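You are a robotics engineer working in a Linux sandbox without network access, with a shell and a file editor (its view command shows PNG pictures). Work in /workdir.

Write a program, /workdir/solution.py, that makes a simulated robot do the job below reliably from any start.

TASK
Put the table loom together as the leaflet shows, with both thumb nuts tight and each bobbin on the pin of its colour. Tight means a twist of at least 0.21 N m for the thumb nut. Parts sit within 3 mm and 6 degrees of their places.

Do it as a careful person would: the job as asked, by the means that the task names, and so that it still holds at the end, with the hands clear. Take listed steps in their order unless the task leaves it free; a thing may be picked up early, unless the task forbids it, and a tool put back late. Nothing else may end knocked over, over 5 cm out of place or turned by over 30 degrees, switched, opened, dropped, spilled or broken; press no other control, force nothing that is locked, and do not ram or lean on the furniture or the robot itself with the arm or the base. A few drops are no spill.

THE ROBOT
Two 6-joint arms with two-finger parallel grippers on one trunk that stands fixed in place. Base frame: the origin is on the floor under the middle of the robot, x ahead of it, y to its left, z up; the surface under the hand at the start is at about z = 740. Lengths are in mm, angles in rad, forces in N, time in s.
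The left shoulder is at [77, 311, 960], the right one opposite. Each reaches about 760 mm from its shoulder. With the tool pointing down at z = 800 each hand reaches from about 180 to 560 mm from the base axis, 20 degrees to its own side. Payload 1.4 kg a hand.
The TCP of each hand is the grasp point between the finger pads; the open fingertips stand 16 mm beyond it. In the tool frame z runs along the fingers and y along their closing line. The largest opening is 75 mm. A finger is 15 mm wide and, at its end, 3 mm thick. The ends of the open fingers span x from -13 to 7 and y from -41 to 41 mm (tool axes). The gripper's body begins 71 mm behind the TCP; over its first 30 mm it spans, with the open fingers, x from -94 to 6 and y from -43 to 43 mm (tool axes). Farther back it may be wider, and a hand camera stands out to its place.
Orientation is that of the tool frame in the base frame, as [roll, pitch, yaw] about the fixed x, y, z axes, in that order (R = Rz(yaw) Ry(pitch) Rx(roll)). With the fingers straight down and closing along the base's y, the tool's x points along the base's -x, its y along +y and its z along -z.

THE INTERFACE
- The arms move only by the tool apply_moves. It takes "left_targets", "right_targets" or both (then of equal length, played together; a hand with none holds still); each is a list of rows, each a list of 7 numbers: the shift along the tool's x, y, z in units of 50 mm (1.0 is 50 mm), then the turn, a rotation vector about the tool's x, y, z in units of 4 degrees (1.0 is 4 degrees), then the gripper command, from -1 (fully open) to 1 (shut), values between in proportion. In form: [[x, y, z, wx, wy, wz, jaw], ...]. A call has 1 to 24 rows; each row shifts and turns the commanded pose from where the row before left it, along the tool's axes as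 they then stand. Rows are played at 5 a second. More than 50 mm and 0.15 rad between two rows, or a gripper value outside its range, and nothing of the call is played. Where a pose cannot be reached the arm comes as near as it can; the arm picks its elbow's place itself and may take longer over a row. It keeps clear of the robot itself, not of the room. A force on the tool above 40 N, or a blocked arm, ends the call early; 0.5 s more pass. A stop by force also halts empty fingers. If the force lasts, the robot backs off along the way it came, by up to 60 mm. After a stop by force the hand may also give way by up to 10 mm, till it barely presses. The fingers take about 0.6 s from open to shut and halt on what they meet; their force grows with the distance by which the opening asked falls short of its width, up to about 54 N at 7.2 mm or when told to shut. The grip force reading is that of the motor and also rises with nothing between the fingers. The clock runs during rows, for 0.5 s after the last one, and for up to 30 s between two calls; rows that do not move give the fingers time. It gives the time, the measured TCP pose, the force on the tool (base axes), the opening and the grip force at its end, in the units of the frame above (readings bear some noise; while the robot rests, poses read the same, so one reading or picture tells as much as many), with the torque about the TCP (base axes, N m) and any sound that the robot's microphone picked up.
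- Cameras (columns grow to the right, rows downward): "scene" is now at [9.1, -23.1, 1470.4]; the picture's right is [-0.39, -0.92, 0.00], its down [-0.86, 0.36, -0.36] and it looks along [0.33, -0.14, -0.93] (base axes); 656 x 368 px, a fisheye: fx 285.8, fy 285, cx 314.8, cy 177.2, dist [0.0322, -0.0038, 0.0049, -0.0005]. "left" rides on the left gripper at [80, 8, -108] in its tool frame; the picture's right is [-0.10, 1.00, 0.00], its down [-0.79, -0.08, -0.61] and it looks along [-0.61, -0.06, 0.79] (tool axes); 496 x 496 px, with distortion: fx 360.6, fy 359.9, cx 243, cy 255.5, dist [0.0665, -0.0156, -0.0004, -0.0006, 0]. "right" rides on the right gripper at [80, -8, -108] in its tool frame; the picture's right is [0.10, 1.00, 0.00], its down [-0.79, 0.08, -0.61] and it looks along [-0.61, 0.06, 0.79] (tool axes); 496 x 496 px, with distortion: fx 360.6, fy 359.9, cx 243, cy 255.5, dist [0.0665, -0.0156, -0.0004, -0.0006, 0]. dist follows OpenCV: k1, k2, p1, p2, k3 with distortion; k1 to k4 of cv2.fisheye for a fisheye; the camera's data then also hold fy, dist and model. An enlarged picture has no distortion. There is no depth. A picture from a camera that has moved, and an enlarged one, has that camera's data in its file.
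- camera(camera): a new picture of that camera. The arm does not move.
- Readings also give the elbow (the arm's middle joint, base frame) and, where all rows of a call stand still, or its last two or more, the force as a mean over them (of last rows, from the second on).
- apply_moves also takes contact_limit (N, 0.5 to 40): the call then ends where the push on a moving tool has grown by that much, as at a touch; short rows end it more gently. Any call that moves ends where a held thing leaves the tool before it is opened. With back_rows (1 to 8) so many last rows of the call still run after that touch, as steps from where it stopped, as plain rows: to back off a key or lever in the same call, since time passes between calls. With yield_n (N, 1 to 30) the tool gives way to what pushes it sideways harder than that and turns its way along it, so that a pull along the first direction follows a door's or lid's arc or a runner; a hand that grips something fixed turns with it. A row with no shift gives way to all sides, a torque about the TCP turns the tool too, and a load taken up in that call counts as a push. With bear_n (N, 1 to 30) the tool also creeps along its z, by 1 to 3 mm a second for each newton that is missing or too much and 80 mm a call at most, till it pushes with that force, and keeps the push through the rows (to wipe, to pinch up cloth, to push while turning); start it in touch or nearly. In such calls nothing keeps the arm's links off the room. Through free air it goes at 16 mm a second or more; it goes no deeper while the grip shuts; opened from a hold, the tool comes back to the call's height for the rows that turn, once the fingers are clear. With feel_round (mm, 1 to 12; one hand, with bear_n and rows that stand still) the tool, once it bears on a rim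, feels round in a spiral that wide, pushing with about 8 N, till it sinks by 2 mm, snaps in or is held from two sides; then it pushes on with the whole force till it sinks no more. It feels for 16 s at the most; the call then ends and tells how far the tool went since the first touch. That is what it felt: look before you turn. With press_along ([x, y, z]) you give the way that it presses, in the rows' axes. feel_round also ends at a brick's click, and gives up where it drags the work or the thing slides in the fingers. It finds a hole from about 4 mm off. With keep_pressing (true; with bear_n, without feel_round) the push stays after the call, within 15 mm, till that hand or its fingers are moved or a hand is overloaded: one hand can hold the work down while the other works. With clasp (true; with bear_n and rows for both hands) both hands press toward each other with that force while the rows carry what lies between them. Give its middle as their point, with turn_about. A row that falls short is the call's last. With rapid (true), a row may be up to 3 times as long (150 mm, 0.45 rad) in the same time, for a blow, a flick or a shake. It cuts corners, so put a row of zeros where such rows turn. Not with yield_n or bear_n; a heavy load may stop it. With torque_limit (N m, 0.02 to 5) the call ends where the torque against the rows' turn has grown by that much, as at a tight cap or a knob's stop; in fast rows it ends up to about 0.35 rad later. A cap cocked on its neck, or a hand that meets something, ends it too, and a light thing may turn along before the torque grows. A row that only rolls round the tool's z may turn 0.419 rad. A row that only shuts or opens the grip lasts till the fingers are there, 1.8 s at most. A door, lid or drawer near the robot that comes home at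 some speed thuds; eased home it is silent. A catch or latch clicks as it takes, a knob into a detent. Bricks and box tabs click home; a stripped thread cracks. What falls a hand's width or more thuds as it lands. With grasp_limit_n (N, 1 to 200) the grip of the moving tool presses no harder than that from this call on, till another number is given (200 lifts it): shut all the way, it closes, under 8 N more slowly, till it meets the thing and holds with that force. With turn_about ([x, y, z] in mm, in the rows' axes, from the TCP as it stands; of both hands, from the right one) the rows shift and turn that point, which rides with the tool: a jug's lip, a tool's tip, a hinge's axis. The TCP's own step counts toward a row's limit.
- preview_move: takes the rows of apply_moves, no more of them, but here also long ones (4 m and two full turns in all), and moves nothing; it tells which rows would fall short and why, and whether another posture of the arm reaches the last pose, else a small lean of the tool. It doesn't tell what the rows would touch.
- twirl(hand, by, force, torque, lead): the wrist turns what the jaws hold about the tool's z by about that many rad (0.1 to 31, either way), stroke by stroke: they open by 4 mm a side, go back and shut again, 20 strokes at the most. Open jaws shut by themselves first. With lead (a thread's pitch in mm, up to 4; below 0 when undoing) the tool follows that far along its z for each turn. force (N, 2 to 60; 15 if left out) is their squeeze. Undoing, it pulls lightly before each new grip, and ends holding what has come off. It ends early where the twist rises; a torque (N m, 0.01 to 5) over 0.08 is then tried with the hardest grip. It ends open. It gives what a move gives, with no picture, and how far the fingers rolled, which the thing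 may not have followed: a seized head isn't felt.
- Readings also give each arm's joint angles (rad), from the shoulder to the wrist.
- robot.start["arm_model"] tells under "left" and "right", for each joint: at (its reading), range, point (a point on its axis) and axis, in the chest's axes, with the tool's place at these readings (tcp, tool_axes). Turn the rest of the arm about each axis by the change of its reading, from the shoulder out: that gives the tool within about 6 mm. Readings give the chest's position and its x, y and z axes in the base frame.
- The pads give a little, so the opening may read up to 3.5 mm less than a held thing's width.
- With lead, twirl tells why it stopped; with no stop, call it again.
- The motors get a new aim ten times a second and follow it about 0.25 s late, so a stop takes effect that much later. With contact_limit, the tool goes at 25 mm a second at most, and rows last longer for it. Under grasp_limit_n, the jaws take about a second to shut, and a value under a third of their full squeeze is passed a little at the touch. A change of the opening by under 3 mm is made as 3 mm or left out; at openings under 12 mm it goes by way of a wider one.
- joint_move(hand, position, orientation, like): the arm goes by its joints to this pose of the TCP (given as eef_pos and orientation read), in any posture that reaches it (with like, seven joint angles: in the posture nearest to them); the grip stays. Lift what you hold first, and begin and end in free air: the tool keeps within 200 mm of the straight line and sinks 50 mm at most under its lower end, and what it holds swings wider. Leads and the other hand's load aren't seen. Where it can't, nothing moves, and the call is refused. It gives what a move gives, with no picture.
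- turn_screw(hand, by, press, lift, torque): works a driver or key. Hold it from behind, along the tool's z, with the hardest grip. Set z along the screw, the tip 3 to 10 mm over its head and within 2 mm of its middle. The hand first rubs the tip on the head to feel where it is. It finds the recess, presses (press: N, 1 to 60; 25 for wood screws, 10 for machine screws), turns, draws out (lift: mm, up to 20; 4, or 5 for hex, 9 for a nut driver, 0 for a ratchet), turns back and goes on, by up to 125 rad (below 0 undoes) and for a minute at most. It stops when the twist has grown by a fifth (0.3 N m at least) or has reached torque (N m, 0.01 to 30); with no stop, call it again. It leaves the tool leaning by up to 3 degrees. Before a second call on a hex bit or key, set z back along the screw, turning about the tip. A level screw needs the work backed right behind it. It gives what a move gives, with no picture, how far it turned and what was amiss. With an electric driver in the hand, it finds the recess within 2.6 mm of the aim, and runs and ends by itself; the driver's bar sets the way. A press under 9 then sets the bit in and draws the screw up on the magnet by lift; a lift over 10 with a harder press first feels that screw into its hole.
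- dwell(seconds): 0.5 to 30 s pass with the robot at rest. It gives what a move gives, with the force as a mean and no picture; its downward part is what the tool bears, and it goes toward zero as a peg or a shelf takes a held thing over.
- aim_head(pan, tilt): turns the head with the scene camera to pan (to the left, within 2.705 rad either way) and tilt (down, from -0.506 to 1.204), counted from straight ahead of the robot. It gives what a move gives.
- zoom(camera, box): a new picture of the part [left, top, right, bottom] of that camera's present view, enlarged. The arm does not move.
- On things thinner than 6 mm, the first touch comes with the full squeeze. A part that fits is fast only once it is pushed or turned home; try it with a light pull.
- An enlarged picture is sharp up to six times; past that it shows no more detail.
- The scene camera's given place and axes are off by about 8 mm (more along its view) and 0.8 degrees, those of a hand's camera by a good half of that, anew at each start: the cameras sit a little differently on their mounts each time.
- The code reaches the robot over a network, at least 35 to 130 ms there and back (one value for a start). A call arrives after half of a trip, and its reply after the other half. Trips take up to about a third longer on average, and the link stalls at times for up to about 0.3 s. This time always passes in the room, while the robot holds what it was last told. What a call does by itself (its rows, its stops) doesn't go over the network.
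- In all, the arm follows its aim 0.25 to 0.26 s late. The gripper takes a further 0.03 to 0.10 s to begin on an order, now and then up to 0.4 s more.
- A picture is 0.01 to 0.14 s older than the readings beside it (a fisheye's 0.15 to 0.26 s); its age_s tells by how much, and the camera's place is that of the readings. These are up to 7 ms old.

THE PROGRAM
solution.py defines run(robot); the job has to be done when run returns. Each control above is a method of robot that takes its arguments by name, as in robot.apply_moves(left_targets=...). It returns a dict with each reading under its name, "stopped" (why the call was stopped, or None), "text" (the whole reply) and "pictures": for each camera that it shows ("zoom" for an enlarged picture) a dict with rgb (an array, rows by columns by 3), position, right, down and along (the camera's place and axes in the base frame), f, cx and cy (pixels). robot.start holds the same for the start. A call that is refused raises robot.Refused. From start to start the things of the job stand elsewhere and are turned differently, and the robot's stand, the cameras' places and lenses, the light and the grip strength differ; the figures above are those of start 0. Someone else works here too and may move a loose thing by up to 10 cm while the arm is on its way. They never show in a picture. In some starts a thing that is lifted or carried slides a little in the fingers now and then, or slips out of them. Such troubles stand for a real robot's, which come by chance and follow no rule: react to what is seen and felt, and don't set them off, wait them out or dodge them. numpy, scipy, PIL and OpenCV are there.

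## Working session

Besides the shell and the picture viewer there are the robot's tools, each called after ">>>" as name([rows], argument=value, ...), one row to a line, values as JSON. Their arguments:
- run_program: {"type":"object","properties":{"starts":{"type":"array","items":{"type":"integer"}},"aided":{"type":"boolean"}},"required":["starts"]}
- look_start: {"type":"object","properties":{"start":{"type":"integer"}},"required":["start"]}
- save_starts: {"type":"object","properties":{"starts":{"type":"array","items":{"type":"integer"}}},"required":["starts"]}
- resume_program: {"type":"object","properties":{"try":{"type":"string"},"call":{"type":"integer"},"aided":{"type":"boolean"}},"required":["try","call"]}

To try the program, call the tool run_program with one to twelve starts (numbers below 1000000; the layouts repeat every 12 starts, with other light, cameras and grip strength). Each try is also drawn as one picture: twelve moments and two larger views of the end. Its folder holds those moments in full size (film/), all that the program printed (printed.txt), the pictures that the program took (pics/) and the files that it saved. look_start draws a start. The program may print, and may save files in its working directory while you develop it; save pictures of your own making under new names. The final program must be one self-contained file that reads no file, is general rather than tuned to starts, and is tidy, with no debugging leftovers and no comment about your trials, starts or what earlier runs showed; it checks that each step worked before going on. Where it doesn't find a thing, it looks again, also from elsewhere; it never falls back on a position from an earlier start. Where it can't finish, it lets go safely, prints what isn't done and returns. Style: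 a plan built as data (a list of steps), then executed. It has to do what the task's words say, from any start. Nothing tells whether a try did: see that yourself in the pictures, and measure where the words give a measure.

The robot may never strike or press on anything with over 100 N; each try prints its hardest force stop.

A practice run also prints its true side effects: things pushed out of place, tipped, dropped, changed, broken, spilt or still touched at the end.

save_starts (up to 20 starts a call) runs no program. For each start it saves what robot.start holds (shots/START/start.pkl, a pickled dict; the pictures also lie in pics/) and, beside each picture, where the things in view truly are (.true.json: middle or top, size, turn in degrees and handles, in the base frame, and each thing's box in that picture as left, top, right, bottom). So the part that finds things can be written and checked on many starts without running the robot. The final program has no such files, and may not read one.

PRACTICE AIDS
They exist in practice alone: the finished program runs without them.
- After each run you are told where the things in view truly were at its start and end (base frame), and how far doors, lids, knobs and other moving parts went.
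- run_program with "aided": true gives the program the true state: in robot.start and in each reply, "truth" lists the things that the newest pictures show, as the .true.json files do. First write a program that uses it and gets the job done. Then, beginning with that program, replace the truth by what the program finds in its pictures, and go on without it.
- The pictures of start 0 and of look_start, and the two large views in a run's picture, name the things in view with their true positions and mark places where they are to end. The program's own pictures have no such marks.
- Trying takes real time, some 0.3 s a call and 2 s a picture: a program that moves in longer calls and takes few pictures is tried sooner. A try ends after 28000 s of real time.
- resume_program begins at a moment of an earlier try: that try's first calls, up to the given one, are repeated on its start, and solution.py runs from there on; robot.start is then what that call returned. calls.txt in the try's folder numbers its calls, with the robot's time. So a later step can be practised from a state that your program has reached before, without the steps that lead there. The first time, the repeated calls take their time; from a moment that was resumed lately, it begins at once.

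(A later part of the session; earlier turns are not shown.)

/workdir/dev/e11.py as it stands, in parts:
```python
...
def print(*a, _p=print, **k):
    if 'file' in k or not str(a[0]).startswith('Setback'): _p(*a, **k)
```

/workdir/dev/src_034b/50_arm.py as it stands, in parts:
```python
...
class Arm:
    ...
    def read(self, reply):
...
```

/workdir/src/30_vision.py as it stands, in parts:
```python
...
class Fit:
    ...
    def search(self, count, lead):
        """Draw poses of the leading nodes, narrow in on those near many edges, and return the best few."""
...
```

>>> run_program(starts=[84,85,86,87,88,89,90,91,92,93,94,95], aided=false)

```text
start 84: the program ran to its end; ended at 1284 s after 860 calls; force stops 0; side effects: none; picture: runs/035_start84/film.png
truly, at the start (base frame, mm): loom side middle [560.0, 295.0, 797.0], turned -90.0 degrees; top rail middle [560.0, 195.0, 750.0], turned -90.0 degrees; loom side middle [560.0, 245.0, 797.0], turned -90.0 degrees; top rail middle [560.0, 145.0, 750.0], turned -90.0 degrees; kilim roller middle [585.0, -322.0, 760.0], turned -91.0 degrees; warp roller middle [648.0, -323.0, 760.0], turned -91.0 degrees; slatted heddle middle [560.0, 95.0, 803.0], turned 0.0 degrees; weaving comb middle [483.0, -411.0, 790.0], turned -1.0 degrees; red bobbin middle [519.0, -353.0, 766.0], turned -91.0 degrees; blue bobbin middle [521.0, -229.0, 766.0], turned -91.0 degrees; yellow bobbin middle [520.0, -291.0, 766.0], turned -91.0 degrees; thumb nut middle [458.0, -261.0, 751.0], turned 89.0 degrees; thumb nut middle [458.0, -326.0, 751.0], turned 89.0 degrees; red frame tray middle [560.0, 195.0, 747.0], turned -90.0 degrees; loom board middle [585.0, -70.0, 766.0], turned -90.0 degrees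; red yarn tray middle [554.0, -322.0, 747.0], turned -91.0 degrees
truly, at the end (base frame, mm): loom side middle [610.0, 5.0, 801.0], turned -90.0 degrees; top rail middle [611.0, 5.0, 838.0], turned -90.0 degrees; loom side middle [609.0, -145.0, 801.0], turned -90.0 degrees; top rail middle [610.0, -146.0, 838.0], turned -90.0 degrees; kilim roller middle [551.0, -70.0, 818.0], turned -90.0 degrees; warp roller middle [670.0, -70.0, 818.0], turned -90.0 degrees; slatted heddle middle [610.0, -71.0, 807.0], turned -90.0 degrees; weaving comb middle [485.0, -134.0, 794.0], turned 90.0 degrees; red bobbin middle [485.0, 8.0, 784.0], turned -51.0 degrees; blue bobbin middle [485.0, -34.0, 784.0], turned -41.0 degrees; yellow bobbin middle [484.0, -76.0, 784.0], turned -71.0 degrees; thumb nut middle [609.0, -145.0, 851.0], turned 149.0 degrees; thumb nut middle [610.0, 5.0, 851.0], turned 100.0 degrees; red yarn tray middle [555.0, -322.0, 747.0], turned -91.0 degrees; red frame tray middle [560.0, 195.0, 747.0], turned -90.0 degrees; yellow t-shirt middle [635.0, 434.0, 775.0], its own corners (two of the hem, then the upper outer ends) [[656.0, 344.0, 754.0], [669.0, 429.0, 742.0], [707.0, 504.0, 741.0], [545.0, 395.0, 744.0]], the middle of its top edge [594.0, 520.0, 744.0], 22% lying open
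The loom is put together.

start 85: the program ran to its end; ended at 1404 s after 951 calls; force stops 0; side effects: none; picture: runs/035_start85/film.png
truly, at the start (base frame, mm): loom side middle [560.0, 295.0, 797.0], turned -90.0 degrees; top rail middle [560.0, 195.0, 750.0], turned -90.0 degrees; loom side middle [560.0, 245.0, 797.0], turned -90.0 degrees; top rail middle [560.0, 145.0, 750.0], turned -90.0 degrees; kilim roller middle [585.0, -340.0, 760.0], turned -91.0 degrees; warp roller middle [648.0, -342.0, 760.0], turned -91.0 degrees; slatted heddle middle [560.0, 95.0, 803.0], turned 0.0 degrees; weaving comb middle [483.0, -429.0, 790.0], turned -1.0 degrees; red bobbin middle [520.0, -371.0, 766.0], turned -91.0 degrees; blue bobbin middle [522.0, -247.0, 766.0], turned -91.0 degrees; yellow bobbin middle [508.0, -325.0, 766.0], turned -81.0 degrees; thumb nut middle [459.0, -278.0, 751.0], turned 89.0 degrees; thumb nut middle [458.0, -343.0, 751.0], turned 89.0 degrees; red yarn tray middle [554.0, -340.0, 747.0], turned -91.0 degrees; yellow t-shirt middle [635.0, 434.0, 775.0], its own corners (two of the hem, then the upper outer ends) [[656.0, 344.0, 754.0], [669.0, 429.0, 742.0], [707.0, 504.0, 741.0], [545.0, 395.0, 744.0]], the middle of its top edge [594.0, 520.0, 744.0], 22% lying open; orange napkin middle [619.0, -567.0, 758.0], its own corners [[627.0, -548.0, 741.0], [721.0, -593.0, 741.0], [531.0, -557.0, 780.0], [483.0, -553.0, 741.0]], 22% lying open
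truly, at the end (base frame, mm): loom side middle [610.0, 5.0, 801.0], turned -90.0 degrees; top rail middle [609.0, 5.0, 838.0], turned -90.0 degrees; loom side middle [610.0, -145.0, 801.0], turned -90.0 degrees; top rail middle [610.0, -146.0, 838.0], turned -90.0 degrees; kilim roller middle [551.0, -71.0, 818.0], turned -90.0 degrees; warp roller middle [670.0, -71.0, 818.0], turned -90.0 degrees; slatted heddle middle [610.0, -71.0, 807.0], turned -90.0 degrees; weaving comb middle [485.0, -134.0, 794.0], turned 90.0 degrees; red bobbin middle [484.0, 8.0, 784.0], turned -51.0 degrees; blue bobbin middle [484.0, -34.0, 784.0], turned -41.0 degrees; yellow bobbin middle [485.0, -76.0, 784.0], turned -21.0 degrees; thumb nut middle [610.0, -145.0, 851.0], turned 168.0 degrees; thumb nut middle [610.0, 5.0, 851.0], turned 96.0 degrees; red yarn tray middle [555.0, -340.0, 747.0], turned -91.0 degrees; red frame tray middle [560.0, 195.0, 747.0], turned -90.0 degrees; yellow t-shirt middle [635.0, 434.0, 775.0], its own corners (two of the hem, then the upper outer ends) [[656.0, 344.0, 754.0], [669.0, 429.0, 742.0], [707.0, 504.0, 741.0], [545.0, 395.0, 744.0]], the middle of its top edge [594.0, 520.0, 744.0], 22% lying open
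Setback: the rail is not seen
The loom is put together.

start 86: the program ran to its end; ended at 1389 s after 867 calls; force stops 0; side effects: none; picture: runs/035_start86/film.png
truly, at the start (base frame, mm): loom side middle [560.0, 295.0, 797.0], turned -90.0 degrees; top rail middle [560.0, 195.0, 750.0], turned -90.0 degrees; loom side middle [560.0, 245.0, 797.0], turned -90.0 degrees; top rail middle [560.0, 145.0, 750.0], turned -90.0 degrees; kilim roller middle [581.0, -336.0, 760.0], turned -88.0 degrees; warp roller middle [644.0, -334.0, 760.0], turned -88.0 degrees; slatted heddle middle [560.0, 95.0, 803.0], turned 0.0 degrees; weaving comb middle [482.0, -429.0, 790.0], turned 2.0 degrees; red bobbin middle [534.0, -390.0, 766.0], turned 97.0 degrees; blue bobbin middle [513.0, -246.0, 766.0], turned -88.0 degrees; yellow bobbin middle [524.0, -327.0, 766.0], turned 145.0 degrees; thumb nut middle [452.0, -280.0, 751.0], turned 92.0 degrees; thumb nut middle [454.0, -345.0, 751.0], turned 92.0 degrees; yellow t-shirt middle [635.0, 434.0, 775.0], its own corners (two of the hem, then the upper outer ends) [[656.0, 344.0, 754.0], [669.0, 429.0, 742.0], [707.0, 504.0, 741.0], [545.0, 395.0, 744.0]], the middle of its top edge [594.0, 520.0, 744.0], 22% lying open; red yarn tray middle [550.0, -337.0, 747.0], turned -88.0 degrees; red frame tray middle [560.0, 195.0, 747.0], turned -90.0 degrees
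truly, at the end (base frame, mm): loom side middle [610.0, 5.0, 801.0], turned -90.0 degrees; top rail middle [610.0, 5.0, 838.0], turned -90.0 degrees; loom side middle [610.0, -145.0, 801.0], turned -90.0 degrees; top rail middle [610.0, -145.0, 838.0], turned -90.0 degrees; kilim roller middle [550.0, -72.0, 818.0], turned -90.0 degrees; warp roller middle [670.0, -71.0, 818.0], turned -90.0 degrees; slatted heddle middle [610.0, -70.0, 807.0], turned -90.0 degrees; weaving comb middle [485.0, -134.0, 794.0], turned 90.0 degrees; red bobbin middle [485.0, 8.0, 784.0], turned 158.0 degrees; blue bobbin middle [485.0, -34.0, 784.0], turned -45.0 degrees; yellow bobbin middle [484.0, -76.0, 784.0], turned 166.0 degrees; thumb nut middle [610.0, -145.0, 851.0], turned 104.0 degrees; thumb nut middle [610.0, 5.0, 851.0], turned 88.0 degrees; red yarn tray middle [550.0, -337.0, 747.0], turned -88.0 degrees; red frame tray middle [560.0, 195.0, 747.0], turned -90.0 degrees; yellow t-shirt middle [635.0, 434.0, 775.0], its own corners (two of the hem, then the upper outer ends) [[656.0, 344.0, 754.0], [669.0, 429.0, 742.0], [707.0, 504.0, 741.0], [545.0, 395.0, 744.0]], the middle of its top edge [594.0, 520.0, 744.0], 22% lying open
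The loom is put together.

start 87: the program ran to its end; ended at 1399 s after 898 calls; force stops 0; side effects: none; picture: runs/035_start87/film.png
truly, at the start (base frame, mm): loom side middle [560.0, 395.0, 797.0], turned -90.0 degrees; top rail middle [560.0, 295.0, 750.0], turned -90.0 degrees; loom side middle [560.0, 345.0, 797.0], turned -90.0 degrees; top rail middle [560.0, 245.0, 750.0], turned -90.0 degrees; kilim roller middle [591.0, -235.0, 760.0], turned -90.0 degrees; warp roller middle [654.0, -235.0, 760.0], turned -90.0 degrees; slatted heddle middle [560.0, 195.0, 803.0], turned 0.0 degrees; weaving comb middle [490.0, -325.0, 790.0], turned 0.0 degrees; red bobbin middle [526.0, -267.0, 766.0], turned -90.0 degrees; blue bobbin middle [526.0, -143.0, 766.0], turned -90.0 degrees; yellow bobbin middle [541.0, -200.0, 766.0], turned 29.0 degrees; thumb nut middle [464.0, -175.0, 751.0], turned 90.0 degrees; thumb nut middle [464.0, -240.0, 751.0], turned 90.0 degrees; red frame tray middle [560.0, 295.0, 747.0], turned -90.0 degrees; loom board middle [585.0, 30.0, 766.0], turned -90.0 degrees; orange napkin middle [619.0, -467.0, 758.0], its own corners [[627.0, -448.0, 741.0], [721.0, -493.0, 741.0], [531.0, -457.0, 780.0], [483.0, -453.0, 741.0]], 22% lying open
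truly, at the end (base frame, mm): loom side middle [611.0, 105.0, 801.0], turned -90.0 degrees; top rail middle [610.0, 105.0, 838.0], turned -90.0 degrees; loom side middle [610.0, -45.0, 801.0], turned -90.0 degrees; top rail middle [610.0, -46.0, 838.0], turned -90.0 degrees; kilim roller middle [551.0, 30.0, 818.0], turned -90.0 degrees; warp roller middle [671.0, 30.0, 818.0], turned -90.0 degrees; slatted heddle middle [610.0, 29.0, 807.0], turned -90.0 degrees; weaving comb middle [485.0, -34.0, 794.0], turned 90.0 degrees; red bobbin middle [485.0, 108.0, 784.0], turned -66.0 degrees; blue bobbin middle [485.0, 65.0, 784.0], turned -130.0 degrees; yellow bobbin middle [485.0, 24.0, 784.0], turned 50.0 degrees; thumb nut middle [610.0, -45.0, 851.0], turned 140.0 degrees; thumb nut middle [611.0, 105.0, 851.0], turned 38.0 degrees; red frame tray middle [560.0, 295.0, 747.0], turned -90.0 degrees; red yarn tray middle [561.0, -235.0, 747.0], turned -90.0 degrees; orange napkin middle [619.0, -467.0, 758.0], its own corners [[627.0, -448.0, 741.0], [721.0, -493.0, 741.0], [531.0, -457.0, 780.0], [483.0, -453.0, 741.0]], 22% lying open
The loom is put together.

start 88: the program ran to its end; ended at 1577 s after 1049 calls; force stops 0; side effects: none; picture: runs/035_start88/film.png
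truly, at the start (base frame, mm): loom side middle [560.0, 245.0, 797.0], turned -90.0 degrees; top rail middle [560.0, 145.0, 750.0], turned -90.0 degrees; loom side middle [560.0, 195.0, 797.0], turned -90.0 degrees; top rail middle [560.0, 95.0, 750.0], turned -90.0 degrees; kilim roller middle [587.0, -381.0, 760.0], turned -90.0 degrees; warp roller middle [650.0, -381.0, 760.0], turned -90.0 degrees; slatted heddle middle [560.0, 45.0, 803.0], turned 0.0 degrees; weaving comb middle [486.0, -471.0, 790.0], turned 0.0 degrees; red bobbin middle [540.0, -395.0, 766.0], turned -179.0 degrees; blue bobbin middle [523.0, -289.0, 766.0], turned -90.0 degrees; yellow bobbin middle [522.0, -351.0, 766.0], turned -90.0 degrees; thumb nut middle [461.0, -321.0, 751.0], turned 90.0 degrees; thumb nut middle [460.0, -386.0, 751.0], turned 90.0 degrees; red yarn tray middle [556.0, -381.0, 747.0], turned -90.0 degrees; yellow t-shirt middle [635.0, 384.0, 775.0], its own corners (two of the hem, then the upper outer ends) [[656.0, 294.0, 754.0], [669.0, 379.0, 742.0], [707.0, 454.0, 741.0], [545.0, 345.0, 744.0]], the middle of its top edge [594.0, 470.0, 744.0], 22% lying open
truly, at the end (base frame, mm): loom side middle [610.0, -46.0, 801.0], turned -90.0 degrees; top rail middle [610.0, -45.0, 838.0], turned -90.0 degrees; loom side middle [610.0, -196.0, 801.0], turned -90.0 degrees; top rail middle [610.0, -196.0, 838.0], turned -89.0 degrees; kilim roller middle [551.0, -120.0, 818.0], turned -90.0 degrees; warp roller middle [670.0, -121.0, 818.0], turned -90.0 degrees; slatted heddle middle [610.0, -121.0, 807.0], turned -90.0 degrees; weaving comb middle [485.0, -184.0, 794.0], turned 90.0 degrees; red bobbin middle [485.0, -42.0, 784.0], turned -141.0 degrees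; blue bobbin middle [485.0, -84.0, 784.0], turned -20.0 degrees; yellow bobbin middle [485.0, -126.0, 784.0], turned -70.0 degrees; thumb nut middle [610.0, -196.0, 851.0], turned 168.0 degrees; thumb nut middle [610.0, -46.0, 851.0], turned 94.0 degrees; red yarn tray middle [556.0, -381.0, 747.0], turned -90.0 degrees; yellow t-shirt middle [635.0, 384.0, 775.0], its own corners (two of the hem, then the upper outer ends) [[656.0, 294.0, 754.0], [669.0, 379.0, 742.0], [707.0, 454.0, 741.0], [545.0, 345.0, 744.0]], the middle of its top edge [594.0, 470.0, 744.0], 22% lying open; red frame tray middle [560.0, 145.0, 747.0], turned -90.0 degrees
Setback: stopped in row 3 (left hand): the held thing left the tool; the commanded pose is now the measured one
Setback: the bobbin nearby is not seen
The loom is put together.

start 89: the program ran to its end; ended at 1424 s after 930 calls; force stops 0; side effects: none; picture: runs/035_start89/film.png
truly, at the start (base frame, mm): loom side middle [549.0, 237.0, 797.0], turned -86.0 degrees; top rail middle [555.0, 138.0, 750.0], turned -86.0 degrees; loom side middle [552.0, 188.0, 797.0], turned -86.0 degrees; top rail middle [558.0, 88.0, 750.0], turned -86.0 degrees; kilim roller middle [584.0, -376.0, 760.0], turned -87.0 degrees; warp roller middle [647.0, -373.0, 760.0], turned -87.0 degrees; slatted heddle middle [561.0, 38.0, 803.0], turned 4.0 degrees; weaving comb middle [487.0, -471.0, 790.0], turned 3.0 degrees; red bobbin middle [521.0, -411.0, 766.0], turned -87.0 degrees; blue bobbin middle [515.0, -287.0, 766.0], turned -87.0 degrees; yellow bobbin middle [518.0, -349.0, 766.0], turned -87.0 degrees; thumb nut middle [454.0, -322.0, 751.0], turned 93.0 degrees; thumb nut middle [457.0, -387.0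, 751.0], turned 93.0 degrees; red yarn tray middle [553.0, -378.0, 747.0], turned -87.0 degrees; yellow t-shirt middle [635.0, 384.0, 775.0], its own corners (two of the hem, then the upper outer ends) [[656.0, 294.0, 754.0], [669.0, 379.0, 742.0], [707.0, 454.0, 741.0], [545.0, 345.0, 744.0]], the middle of its top edge [594.0, 470.0, 744.0], 22% lying open; orange napkin middle [619.0, -617.0, 758.0], its own corners [[627.0, -598.0, 741.0], [721.0, -643.0, 741.0], [531.0, -607.0, 780.0], [483.0, -603.0, 741.0]], 22% lying open
truly, at the end (base frame, mm): loom side middle [615.0, -47.0, 801.0], turned -92.0 degrees; top rail middle [615.0, -47.0, 838.0], turned -92.0 degrees; loom side middle [612.0, -197.0, 801.0], turned -91.0 degrees; top rail middle [612.0, -197.0, 838.0], turned -91.0 degrees; kilim roller middle [554.0, -120.0, 818.0], turned -91.0 degrees; warp roller middle [673.0, -123.0, 818.0], turned -91.0 degrees; slatted heddle middle [613.0, -122.0, 807.0], turned -91.0 degrees; weaving comb middle [487.0, -183.0, 794.0], turned 89.0 degrees; red bobbin middle [490.0, -41.0, 784.0], turned -67.0 degrees; blue bobbin middle [489.0, -83.0, 784.0], turned -17.0 degrees; yellow bobbin middle [488.0, -125.0, 784.0], turned -58.0 degrees; thumb nut middle [612.0, -197.0, 851.0], turned 97.0 degrees; thumb nut middle [615.0, -47.0, 851.0], turned 86.0 degrees; red yarn tray middle [553.0, -378.0, 747.0], turned -87.0 degrees; yellow t-shirt middle [635.0, 384.0, 775.0], its own corners (two of the hem, then the upper outer ends) [[656.0, 294.0, 754.0], [669.0, 379.0, 742.0], [707.0, 454.0, 741.0], [545.0, 345.0, 744.0]], the middle of its top edge [594.0, 470.0, 744.0], 22% lying open; red frame tray middle [554.0, 138.0, 747.0], turned -87.0 degrees
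Setback: something is in the way
Setback: something is in the way
The loom is put together.

start 90: the program ran to its end; ended at 1354 s after 899 calls; force stops 0; side effects: none; picture: runs/035_start90/film.png
truly, at the start (base frame, mm): loom side middle [560.0, 395.0, 797.0], turned -90.0 degrees; top rail middle [560.0, 295.0, 750.0], turned -90.0 degrees; loom side middle [560.0, 345.0, 797.0], turned -90.0 degrees; top rail middle [560.0, 245.0, 750.0], turned -90.0 degrees; kilim roller middle [580.0, -235.0, 760.0], turned -91.0 degrees; warp roller middle [643.0, -236.0, 760.0], turned -91.0 degrees; slatted heddle middle [560.0, 195.0, 803.0], turned 0.0 degrees; weaving comb middle [478.0, -324.0, 790.0], turned -1.0 degrees; red bobbin middle [515.0, -266.0, 766.0], turned -91.0 degrees; blue bobbin middle [517.0, -142.0, 766.0], turned -91.0 degrees; yellow bobbin middle [516.0, -204.0, 766.0], turned -91.0 degrees; thumb nut middle [454.0, -173.0, 751.0], turned 89.0 degrees; thumb nut middle [453.0, -238.0, 751.0], turned 89.0 degrees; orange napkin middle [619.0, -467.0, 758.0], its own corners [[628.0, -448.0, 741.0], [721.0, -492.0, 741.0], [531.0, -457.0, 780.0], [483.0, -453.0, 741.0]], 22% lying open; red yarn tray middle [550.0, -235.0, 747.0], turned -91.0 degrees
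truly, at the end (base frame, mm): loom side middle [610.0, 105.0, 801.0], turned -90.0 degrees; top rail middle [611.0, 105.0, 838.0], turned -90.0 degrees; loom side middle [610.0, -45.0, 801.0], turned -90.0 degrees; top rail middle [610.0, -45.0, 838.0], turned -90.0 degrees; kilim roller middle [551.0, 28.0, 818.0], turned -90.0 degrees; warp roller middle [671.0, 28.0, 818.0], turned -90.0 degrees; slatted heddle middle [610.0, 30.0, 807.0], turned -90.0 degrees; weaving comb middle [485.0, -34.0, 794.0], turned 90.0 degrees; red bobbin middle [485.0, 108.0, 784.0], turned -61.0 degrees; blue bobbin middle [485.0, 66.0, 784.0], turned -141.0 degrees; yellow bobbin middle [484.0, 24.0, 784.0], turned -71.0 degrees; thumb nut middle [610.0, -45.0, 851.0], turned 148.0 degrees; thumb nut middle [610.0, 105.0, 851.0], turned 46.0 degrees; red frame tray middle [560.0, 295.0, 747.0], turned -90.0 degrees; red yarn tray middle [550.0, -235.0, 747.0], turned -91.0 degrees; orange napkin middle [619.0, -467.0, 758.0], its own corners [[628.0, -448.0, 741.0], [721.0, -492.0, 741.0], [531.0, -457.0, 780.0], [483.0, -453.0, 741.0]], 22% lying open
Setback: something is in the way
The loom is put together.

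start 91: the program ran to its end; ended at 1456 s after 941 calls; force stops 0; side effects: none; picture: runs/035_start91/film.png
truly, at the start (base frame, mm): loom side middle [560.0, 295.0, 797.0], turned -90.0 degrees; top rail middle [560.0, 195.0, 750.0], turned -90.0 degrees; loom side middle [560.0, 245.0, 797.0], turned -90.0 degrees; top rail middle [560.0, 145.0, 750.0], turned -90.0 degrees; kilim roller middle [598.0, -336.0, 760.0], turned -88.0 degrees; warp roller middle [661.0, -334.0, 760.0], turned -88.0 degrees; slatted heddle middle [560.0, 95.0, 803.0], turned 0.0 degrees; weaving comb middle [500.0, -429.0, 790.0], turned 2.0 degrees; red bobbin middle [523.0, -369.0, 766.0], turned -167.0 degrees; blue bobbin middle [530.0, -246.0, 766.0], turned -88.0 degrees; yellow bobbin middle [532.0, -308.0, 766.0], turned -88.0 degrees; thumb nut middle [469.0, -280.0, 751.0], turned 92.0 degrees; thumb nut middle [471.0, -345.0, 751.0], turned 92.0 degrees; red yarn tray middle [567.0, -337.0, 747.0], turned -88.0 degrees; orange napkin middle [619.0, -567.0, 758.0], its own corners [[627.0, -548.0, 741.0], [721.0, -593.0, 741.0], [531.0, -557.0, 780.0], [483.0, -553.0, 741.0]], 22% lying open; yellow t-shirt middle [635.0, 434.0, 775.0], its own corners (two of the hem, then the upper outer ends) [[656.0, 344.0, 754.0], [669.0, 429.0, 742.0], [707.0, 504.0, 741.0], [545.0, 395.0, 744.0]], the middle of its top edge [594.0, 520.0, 744.0], 22% lying open
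truly, at the end (base frame, mm): loom side middle [610.0, 5.0, 801.0], turned -90.0 degrees; top rail middle [610.0, 5.0, 838.0], turned -90.0 degrees; loom side middle [610.0, -145.0, 801.0], turned -90.0 degrees; top rail middle [610.0, -146.0, 838.0], turned -90.0 degrees; kilim roller middle [550.0, -70.0, 818.0], turned -90.0 degrees; warp roller middle [670.0, -69.0, 818.0], turned -90.0 degrees; slatted heddle middle [610.0, -70.0, 807.0], turned -90.0 degrees; weaving comb middle [485.0, -134.0, 794.0], turned 90.0 degrees; red bobbin middle [484.0, 8.0, 784.0], turned -133.0 degrees; blue bobbin middle [485.0, -34.0, 784.0], turned -118.0 degrees; yellow bobbin middle [484.0, -76.0, 784.0], turned -68.0 degrees; thumb nut middle [610.0, -145.0, 851.0], turned 175.0 degrees; thumb nut middle [610.0, 5.0, 851.0], turned 97.0 degrees; red yarn tray middle [568.0, -337.0, 747.0], turned -88.0 degrees; red frame tray middle [560.0, 195.0, 747.0], turned -90.0 degrees; yellow t-shirt middle [635.0, 434.0, 775.0], its own corners (two of the hem, then the upper outer ends) [[656.0, 344.0, 754.0], [669.0, 429.0, 742.0], [707.0, 504.0, 741.0], [545.0, 395.0, 744.0]], the middle of its top edge [594.0, 520.0, 744.0], 22% lying open
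Setback: the bobbin nearby is not seen
Setback: stopped in row 4 (right hand): the held thing left the tool; the commanded pose is now the measured one
The loom is put together.

start 92: the program ran to its end; ended at 1306 s after 889 calls; force stops 0; side effects: none; picture: runs/035_start92/film.png
truly, at the start (base frame, mm): loom side middle [560.0, 295.0, 797.0], turned -90.0 degrees; top rail middle [560.0, 195.0, 750.0], turned -90.0 degrees; loom side middle [560.0, 245.0, 797.0], turned -90.0 degrees; top rail middle [560.0, 145.0, 750.0], turned -90.0 degrees; kilim roller middle [596.0, -325.0, 760.0], turned -92.0 degrees; warp roller middle [659.0, -328.0, 760.0], turned -92.0 degrees; slatted heddle middle [560.0, 95.0, 803.0], turned 0.0 degrees; weaving comb middle [492.0, -411.0, 790.0], turned -2.0 degrees; red bobbin middle [530.0, -354.0, 766.0], turned -92.0 degrees; blue bobbin middle [535.0, -231.0, 766.0], turned -92.0 degrees; yellow bobbin middle [533.0, -292.0, 766.0], turned -92.0 degrees; thumb nut middle [472.0, -260.0, 751.0], turned 88.0 degrees; thumb nut middle [469.0, -325.0, 751.0], turned 88.0 degrees; red yarn tray middle [566.0, -324.0, 747.0], turned -92.0 degrees; yellow t-shirt middle [635.0, 434.0, 775.0], its own corners (two of the hem, then the upper outer ends) [[656.0, 344.0, 754.0], [669.0, 429.0, 742.0], [707.0, 504.0, 741.0], [545.0, 395.0, 744.0]], the middle of its top edge [594.0, 520.0, 744.0], 22% lying open; orange napkin middle [619.0, -567.0, 758.0], its own corners [[627.0, -548.0, 741.0], [721.0, -593.0, 741.0], [531.0, -557.0, 780.0], [483.0, -553.0, 741.0]], 22% lying open
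truly, at the end (base frame, mm): loom side middle [610.0, 5.0, 801.0], turned -90.0 degrees; top rail middle [610.0, 5.0, 838.0], turned -90.0 degrees; loom side middle [610.0, -145.0, 801.0], turned -90.0 degrees; top rail middle [609.0, -145.0, 838.0], turned -90.0 degrees; kilim roller middle [550.0, -71.0, 818.0], turned -90.0 degrees; warp roller middle [670.0, -71.0, 818.0], turned -91.0 degrees; slatted heddle middle [610.0, -70.0, 807.0], turned -90.0 degrees; weaving comb middle [485.0, -133.0, 794.0], turned 90.0 degrees; red bobbin middle [485.0, 8.0, 784.0], turned -48.0 degrees; blue bobbin middle [484.0, -34.0, 784.0], turned -42.0 degrees; yellow bobbin middle [484.0, -76.0, 784.0], turned -72.0 degrees; thumb nut middle [610.0, -145.0, 851.0], turned 162.0 degrees; thumb nut middle [610.0, 5.0, 851.0], turned 175.0 degrees; red yarn tray middle [566.0, -324.0, 747.0], turned -92.0 degrees; red frame tray middle [560.0, 195.0, 747.0], turned -90.0 degrees; yellow t-shirt middle [635.0, 434.0, 775.0], its own corners (two of the hem, then the upper outer ends) [[656.0, 344.0, 754.0], [669.0, 429.0, 742.0], [707.0, 504.0, 741.0], [545.0, 395.0, 744.0]], the middle of its top edge [594.0, 520.0, 744.0], 22% lying open
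Setback: the rail is not seen
The loom is put together.

start 93: the program ran to its end; ended at 1441 s after 929 calls; force stops 0; side effects: none; picture: runs/035_start93/film.png
truly, at the start (base frame, mm): loom side middle [560.0, 395.0, 797.0], turned -90.0 degrees; top rail middle [560.0, 295.0, 750.0], turned -90.0 degrees; loom side middle [560.0, 345.0, 797.0], turned -90.0 degrees; top rail middle [560.0, 245.0, 750.0], turned -90.0 degrees; kilim roller middle [591.0, -235.0, 760.0], turned -90.0 degrees; warp roller middle [654.0, -235.0, 760.0], turned -90.0 degrees; slatted heddle middle [560.0, 195.0, 803.0], turned 0.0 degrees; weaving comb middle [490.0, -325.0, 790.0], turned 0.0 degrees; red bobbin middle [526.0, -267.0, 766.0], turned -90.0 degrees; blue bobbin middle [526.0, -143.0, 766.0], turned -90.0 degrees; yellow bobbin middle [513.0, -210.0, 766.0], turned 85.0 degrees; thumb nut middle [464.0, -175.0, 751.0], turned 90.0 degrees; thumb nut middle [464.0, -240.0, 751.0], turned 90.0 degrees; red frame tray middle [560.0, 295.0, 747.0], turned -90.0 degrees; loom board middle [585.0, 30.0, 766.0], turned -90.0 degrees; orange napkin middle [619.0, -467.0, 758.0], its own corners [[628.0, -448.0, 741.0], [721.0, -492.0, 741.0], [531.0, -457.0, 780.0], [483.0, -453.0, 741.0]], 22% lying open
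truly, at the end (base frame, mm): loom side middle [610.0, 105.0, 801.0], turned -90.0 degrees; top rail middle [610.0, 105.0, 838.0], turned -90.0 degrees; loom side middle [610.0, -45.0, 801.0], turned -90.0 degrees; top rail middle [610.0, -45.0, 838.0], turned -90.0 degrees; kilim roller middle [550.0, 31.0, 818.0], turned -90.0 degrees; warp roller middle [670.0, 30.0, 818.0], turned -90.0 degrees; slatted heddle middle [610.0, 30.0, 807.0], turned -90.0 degrees; weaving comb middle [485.0, -33.0, 794.0], turned 90.0 degrees; red bobbin middle [485.0, 109.0, 784.0], turned 12.0 degrees; blue bobbin middle [485.0, 67.0, 784.0], turned -104.0 degrees; yellow bobbin middle [484.0, 24.0, 784.0], turned 114.0 degrees; thumb nut middle [610.0, -45.0, 851.0], turned 129.0 degrees; thumb nut middle [610.0, 105.0, 851.0], turned 29.0 degrees; red frame tray middle [560.0, 295.0, 747.0], turned -90.0 degrees; red yarn tray middle [562.0, -235.0, 747.0], turned -90.0 degrees; orange napkin middle [619.0, -467.0, 758.0], its own corners [[628.0, -448.0, 741.0], [721.0, -492.0, 741.0], [531.0, -457.0, 780.0], [483.0, -453.0, 741.0]], 22% lying open
The loom is put together.

start 94: the program ran to its end; ended at 1527 s after 1056 calls; force stops 0; side effects: none; picture: runs/035_start94/film.png
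truly, at the start (base frame, mm): loom side middle [560.0, 345.0, 797.0], turned -90.0 degrees; top rail middle [560.0, 245.0, 750.0], turned -90.0 degrees; loom side middle [560.0, 295.0, 797.0], turned -90.0 degrees; top rail middle [560.0, 195.0, 750.0], turned -90.0 degrees; kilim roller middle [602.0, -291.0, 760.0], turned -91.0 degrees; warp roller middle [665.0, -292.0, 760.0], turned -91.0 degrees; slatted heddle middle [560.0, 145.0, 803.0], turned 0.0 degrees; weaving comb middle [499.0, -379.0, 790.0], turned -1.0 degrees; red bobbin middle [536.0, -322.0, 766.0], turned -91.0 degrees; blue bobbin middle [539.0, -198.0, 766.0], turned -91.0 degrees; yellow bobbin middle [538.0, -260.0, 766.0], turned -91.0 degrees; thumb nut middle [476.0, -229.0, 751.0], turned 89.0 degrees; thumb nut middle [475.0, -294.0, 751.0], turned 89.0 degrees; red frame tray middle [560.0, 245.0, 747.0], turned -90.0 degrees; loom board middle [585.0, -20.0, 766.0], turned -90.0 degrees; red yarn tray middle [571.0, -290.0, 747.0], turned -91.0 degrees
truly, at the end (base frame, mm): loom side middle [611.0, 55.0, 801.0], turned -90.0 degrees; top rail middle [611.0, 55.0, 838.0], turned -90.0 degrees; loom side middle [611.0, -95.0, 801.0], turned -90.0 degrees; top rail middle [611.0, -96.0, 838.0], turned -90.0 degrees; kilim roller middle [551.0, -21.0, 818.0], turned -90.0 degrees; warp roller middle [671.0, -21.0, 818.0], turned -90.0 degrees; slatted heddle middle [611.0, -21.0, 807.0], turned -90.0 degrees; weaving comb middle [486.0, -84.0, 794.0], turned 90.0 degrees; red bobbin middle [485.0, 57.0, 784.0], turned -68.0 degrees; blue bobbin middle [485.0, 15.0, 784.0], turned -30.0 degrees; yellow bobbin middle [485.0, -27.0, 784.0], turned -61.0 degrees; thumb nut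 middle [611.0, -95.0, 851.0], turned 155.0 degrees; thumb nut middle [611.0, 55.0, 851.0], turned 173.0 degrees; red yarn tray middle [572.0, -290.0, 747.0], turned -91.0 degrees; red frame tray middle [560.0, 245.0, 747.0], turned -90.0 degrees; yellow t-shirt middle [635.0, 484.0, 775.0], its own corners (two of the hem, then the upper outer ends) [[656.0, 394.0, 754.0], [669.0, 479.0, 742.0], [707.0, 554.0, 741.0], [545.0, 445.0, 744.0]], the middle of its top edge [594.0, 570.0, 744.0], 22% lying open
Setback: the heddle nearby is not seen
Setback: stopped in row 6 (left hand): the held thing left the tool; the commanded pose is now the measured one
Setback: stopped in row 3 (left hand): the held thing left the tool; the commanded pose is now the measured one
Setback: stopped in row 1 (right hand): the held thing left the tool; the commanded pose is now the measured one
Setback: something is in the way
Setback: stopped in row 6 (left hand): the held thing left the tool; the commanded pose is now the measured one
The loom is put together.

start 95: the program ran to its end; ended at 1358 s after 883 calls; force stops 0; side effects: none; picture: runs/035_start95/film.png
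truly, at the start (base frame, mm): loom side middle [560.0, 295.0, 797.0], turned -90.0 degrees; top rail middle [560.0, 195.0, 750.0], turned -90.0 degrees; loom side middle [560.0, 245.0, 797.0], turned -90.0 degrees; top rail middle [560.0, 145.0, 750.0], turned -90.0 degrees; kilim roller middle [601.0, -331.0, 760.0], turned -90.0 degrees; warp roller middle [664.0, -331.0, 760.0], turned -90.0 degrees; slatted heddle middle [560.0, 95.0, 803.0], turned 0.0 degrees; weaving comb middle [500.0, -422.0, 790.0], turned 0.0 degrees; red bobbin middle [536.0, -363.0, 766.0], turned -90.0 degrees; blue bobbin middle [536.0, -239.0, 766.0], turned -90.0 degrees; yellow bobbin middle [536.0, -301.0, 766.0], turned -90.0 degrees; thumb nut middle [474.0, -272.0, 751.0], turned 90.0 degrees; thumb nut middle [474.0, -337.0, 751.0], turned 90.0 degrees; red yarn tray middle [570.0, -331.0, 747.0], turned -90.0 degrees; yellow t-shirt middle [635.0, 434.0, 775.0], its own corners (two of the hem, then the upper outer ends) [[656.0, 344.0, 754.0], [669.0, 429.0, 742.0], [707.0, 504.0, 741.0], [545.0, 395.0, 744.0]], the middle of its top edge [594.0, 520.0, 744.0], 22% lying open; orange napkin middle [619.0, -567.0, 758.0], its own corners [[627.0, -548.0, 741.0], [721.0, -593.0, 741.0], [531.0, -557.0, 780.0], [483.0, -553.0, 741.0]], 22% lying open
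truly, at the end (base frame, mm): loom side middle [610.0, 5.0, 801.0], turned -90.0 degrees; top rail middle [610.0, 5.0, 838.0], turned -90.0 degrees; loom side middle [610.0, -145.0, 801.0], turned -90.0 degrees; top rail middle [610.0, -145.0, 838.0], turned -90.0 degrees; kilim roller middle [550.0, -70.0, 818.0], turned -90.0 degrees; warp roller middle [670.0, -69.0, 818.0], turned 90.0 degrees; slatted heddle middle [610.0, -70.0, 807.0], turned -90.0 degrees; weaving comb middle [485.0, -134.0, 794.0], turned 90.0 degrees; red bobbin middle [484.0, 8.0, 784.0], turned -79.0 degrees; blue bobbin middle [485.0, -34.0, 784.0], turned -40.0 degrees; yellow bobbin middle [484.0, -76.0, 784.0], turned -70.0 degrees; thumb nut middle [610.0, -145.0, 851.0], turned 174.0 degrees; thumb nut middle [610.0, 5.0, 851.0], turned 162.0 degrees; red yarn tray middle [571.0, -331.0, 747.0], turned -90.0 degrees; red frame tray middle [560.0, 195.0, 747.0], turned -90.0 degrees; yellow t-shirt middle [635.0, 434.0, 775.0], its own corners (two of the hem, then the upper outer ends) [[656.0, 344.0, 754.0], [669.0, 429.0, 742.0], [707.0, 504.0, 741.0], [545.0, 395.0, 744.0]], the middle of its top edge [594.0, 520.0, 744.0], 22% lying open
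The loom is put together.
```

View /workdir/runs/035_start89/film.png

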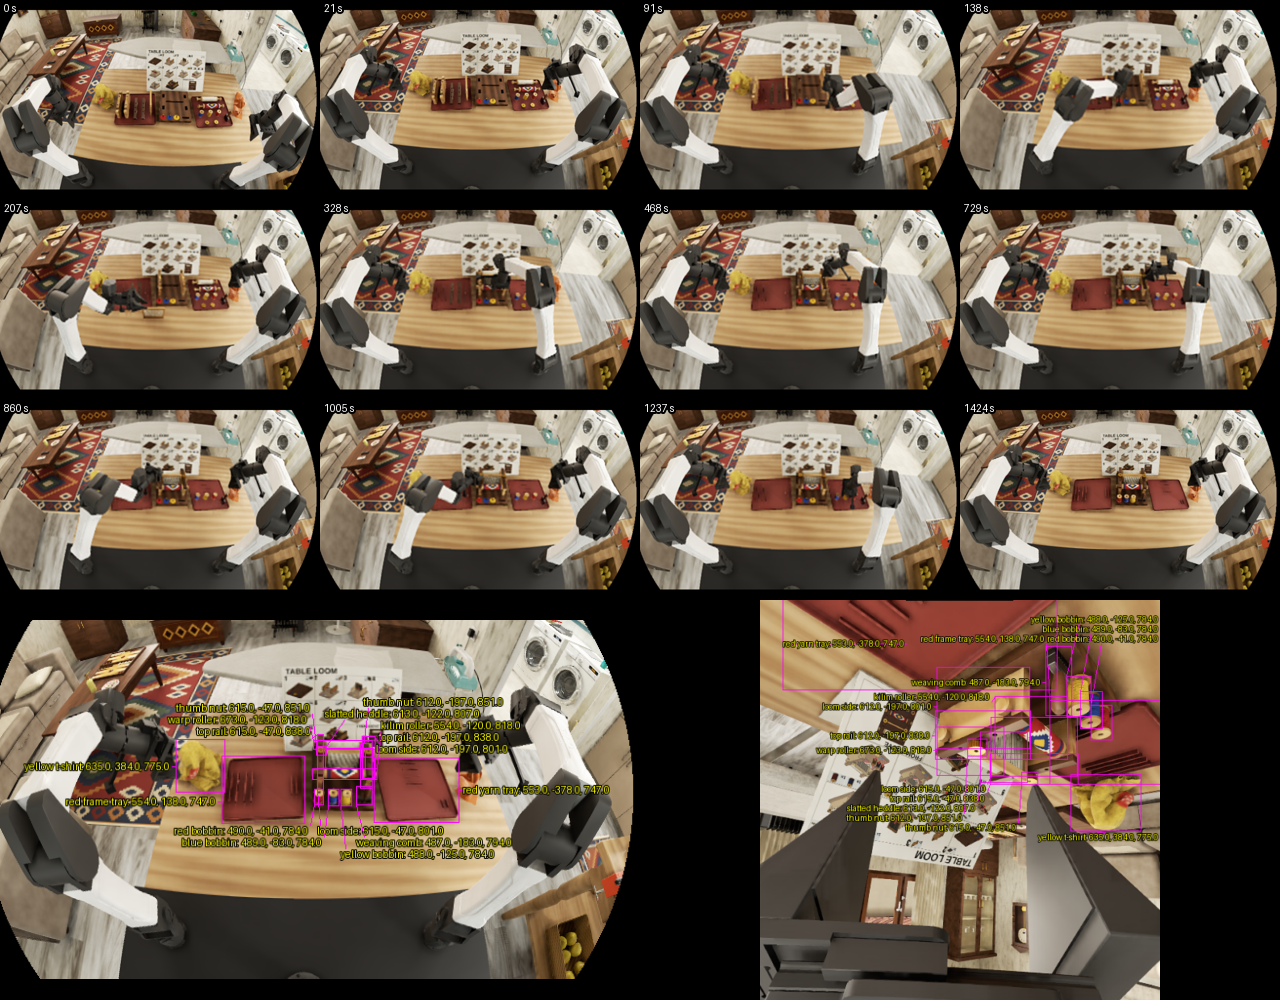

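View /workdir/runs/035_start94/film.png

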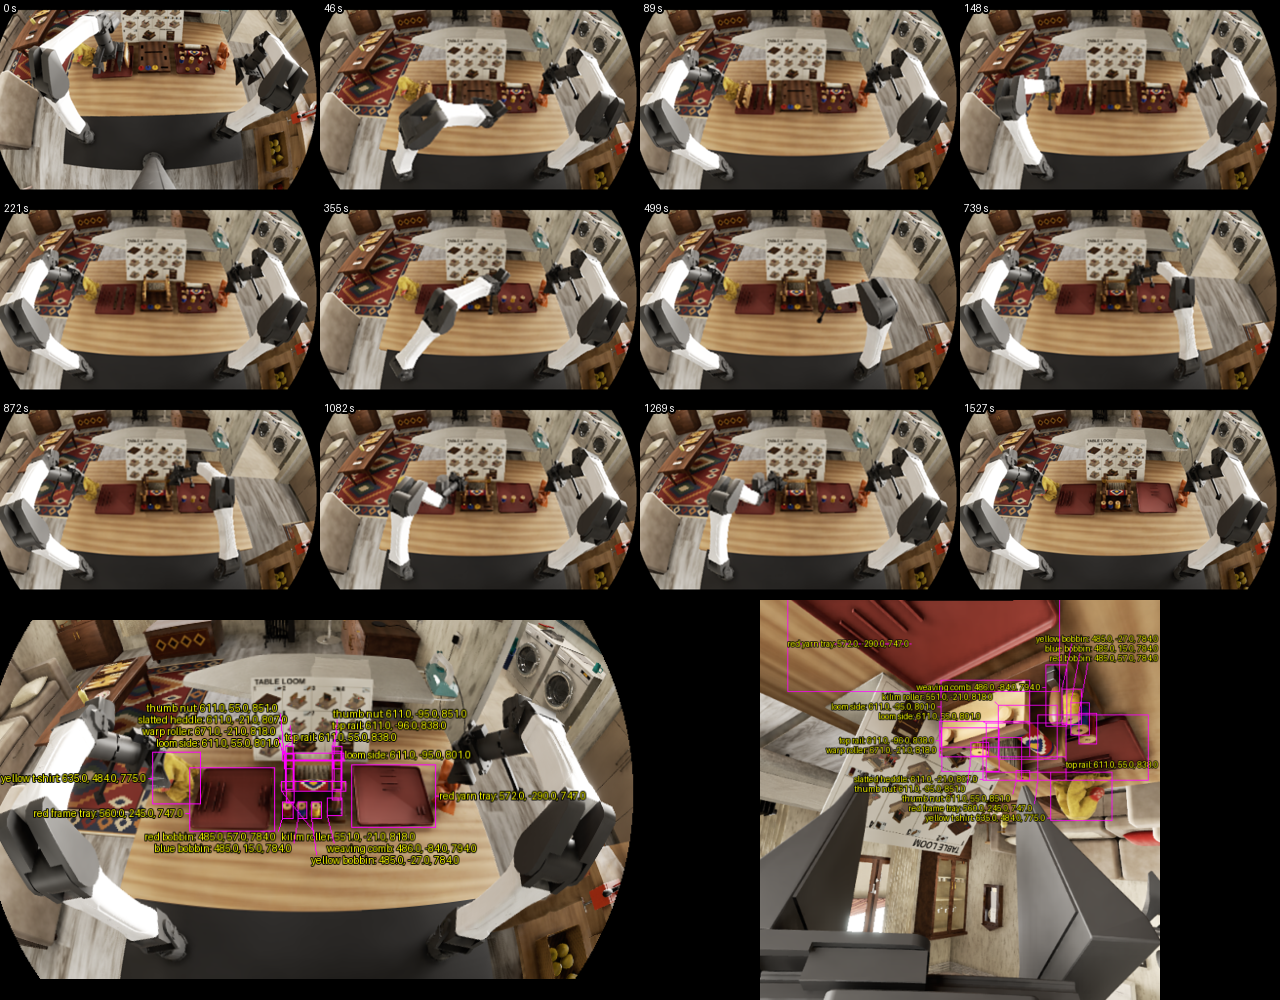

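```bash
cd /workdir; cp solution.py dev/final_035.py; cp -r src dev/src_035; ls runs/035_start89 | head; head -c 1500 runs/035_start89/calls.txt
```

```text
calls.txt
film
film.png
pics
printed.txt
solution.py
1 1.1 s aim_head
2 1.2 s camera
3 1.3 s zoom
4 1.4 s zoom
5 4.7 s apply_moves
6 7.9 s apply_moves
7 8.0 s zoom
8 8.1 s zoom
9 8.2 s zoom
10 8.4 s zoom
11 8.5 s zoom
12 8.6 s zoom
13 8.8 s zoom
14 8.9 s zoom
15 17.5 s aim_head
16 17.6 s camera
17 17.6 s zoom
18 19.4 s aim_head
19 19.5 s camera
20 19.6 s zoom
21 21.1 s aim_head
22 21.2 s camera
23 21.2 s zoom
24 21.4 s zoom
25 21.5 s zoom
26 21.7 s zoom
27 21.8 s zoom
28 21.9 s zoom
29 22.1 s zoom
30 22.2 s zoom
31 39.7 s zoom
32 40.4 s zoom
33 45.5 s apply_moves
34 45.5 s zoom
35 50.2 s apply_moves
36 50.3 s zoom
37 55.2 s apply_moves
38 55.3 s zoom
39 59.6 s apply_moves
40 59.7 s zoom
41 66.2 s apply_moves
42 67.1 s apply_moves
43 69.1 s apply_moves
44 69.2 s zoom
45 71.9 s apply_moves
46 71.9 s zoom
47 74.2 s apply_moves
48 74.3 s zoom
49 76.0 s apply_moves
50 77.2 s apply_moves
51 77.2 s zoom
52 83.9 s apply_moves
53 85.5 s apply_moves
54 87.5 s apply_moves
55 87.5 s zoom
56 87.6 s zoom
57 87.7 s zoom
58 90.9 s apply_moves
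59 91.0 s zoom
60 91.1 s zoom
61 91.2 s zoom
62 95.9 s apply_moves
63 96.0 s zoom
64 96.0 s zoom
65 96.1 s zoom
66 98.9 s apply_moves
67 100.5 s apply_moves
68 100.6 s zoom
69 100.7 s zoom
70 100.8 s zoom
71 107.1 s apply_moves
72 107.1 s zoom
73 107.3 s zoom
74 107.4 s zoom
75 107.5 s zoom
76 107.6 s zoom
77 107.8 s zoom
78 107.9 s zoom
79 108.0 s zoom
80 109.0 s zoom
81 109.4 s zoom
82 115.0 s apply_moves
83 117.0 s apply_moves
84 117.0 s zoom
85 119.7 s apply_moves
86 119.8 s zoom
87 121.4 s apply_move
```

```bash
cd /workdir; python3 - <<'E'
import glob,re
n=0;runs=0
for f in sorted(glob.glob('runs/0[23]*_start*/trace.txt')):
    L=open(f).read().split('\n'); step=''
    if len(L)<300: continue
    runs+=1
    for i,l in enumerate(L):
        if 'STEP' in l: step=l.split('STEP')[1].strip()
        if 'SETBACK' in l and 'left the tool' in l:
            prev=[x for x in L[max(0,i-6):i] if re.search(r'p\d+',x)]
            after=[x for x in L[i:i+25] if 'examine' in x]
            row=re.search(r'row (\d+)',l).group(1)
            a=re.search(r'examine (\w+) ([\d.]+)/\d+ at (\[.*?\]) lean (\d+)',max(after,key=lambda x:float(re.search(r'examine \w+ ([\d.]+)',x).group(1)))) if after else None
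            print(f[5:-10],step[8:],'row',row,'|',(prev[-1][12:75] if prev else ''),'|',a.groups() if a else '')
            n+=1
print(n,runs)
E
```

```text
029_start41 left side row 1 |   p026 look left hand [-0.3 -0.3 -0.4 -0.   0.1 -0. ] rest [ 0. | ('side', '0.80', '[550.1 237.3 797.5]', '0')
029_start45 the left nut row 12 |   p147 look left hand [-0.6 -1.1  0.1 -0.  -0.  -0. ] rest [  0 | ('roller', '0.88', '[669.7  32.4 824.3]', '40')
031_start51 warp roller row 3 |   p046 look right hand [ 0.5 -0.3  0.6  0.1 -0.   0. ] rest [ 0 | ('roller', '0.88', '[ 653.8 -236.6  760.4]', '23')
031_start54 comb row 15 |   p201 look right hand [-0.5 -0.1 -0.4 -0.1  0.   0. ] rest [   | ('comb', '0.84', '[484.1 -32.6 793.8]', '0')
032_start67 comb row 4 |   p181 look right hand [ 0.  0.  0. -0.  0.  0.] rest [0. 0.] c | ('comb', '0.82', '[ 498.5 -433.4  790.9]', '8')
032_start71 right side row 1 |   p016 look left hand [ 0.  -1.4  0.6 -0.1 -0.1 -0.1] rest [  0 | ('side', '0.71', '[549.1 245.4 797.9]', '0')
6 52
```

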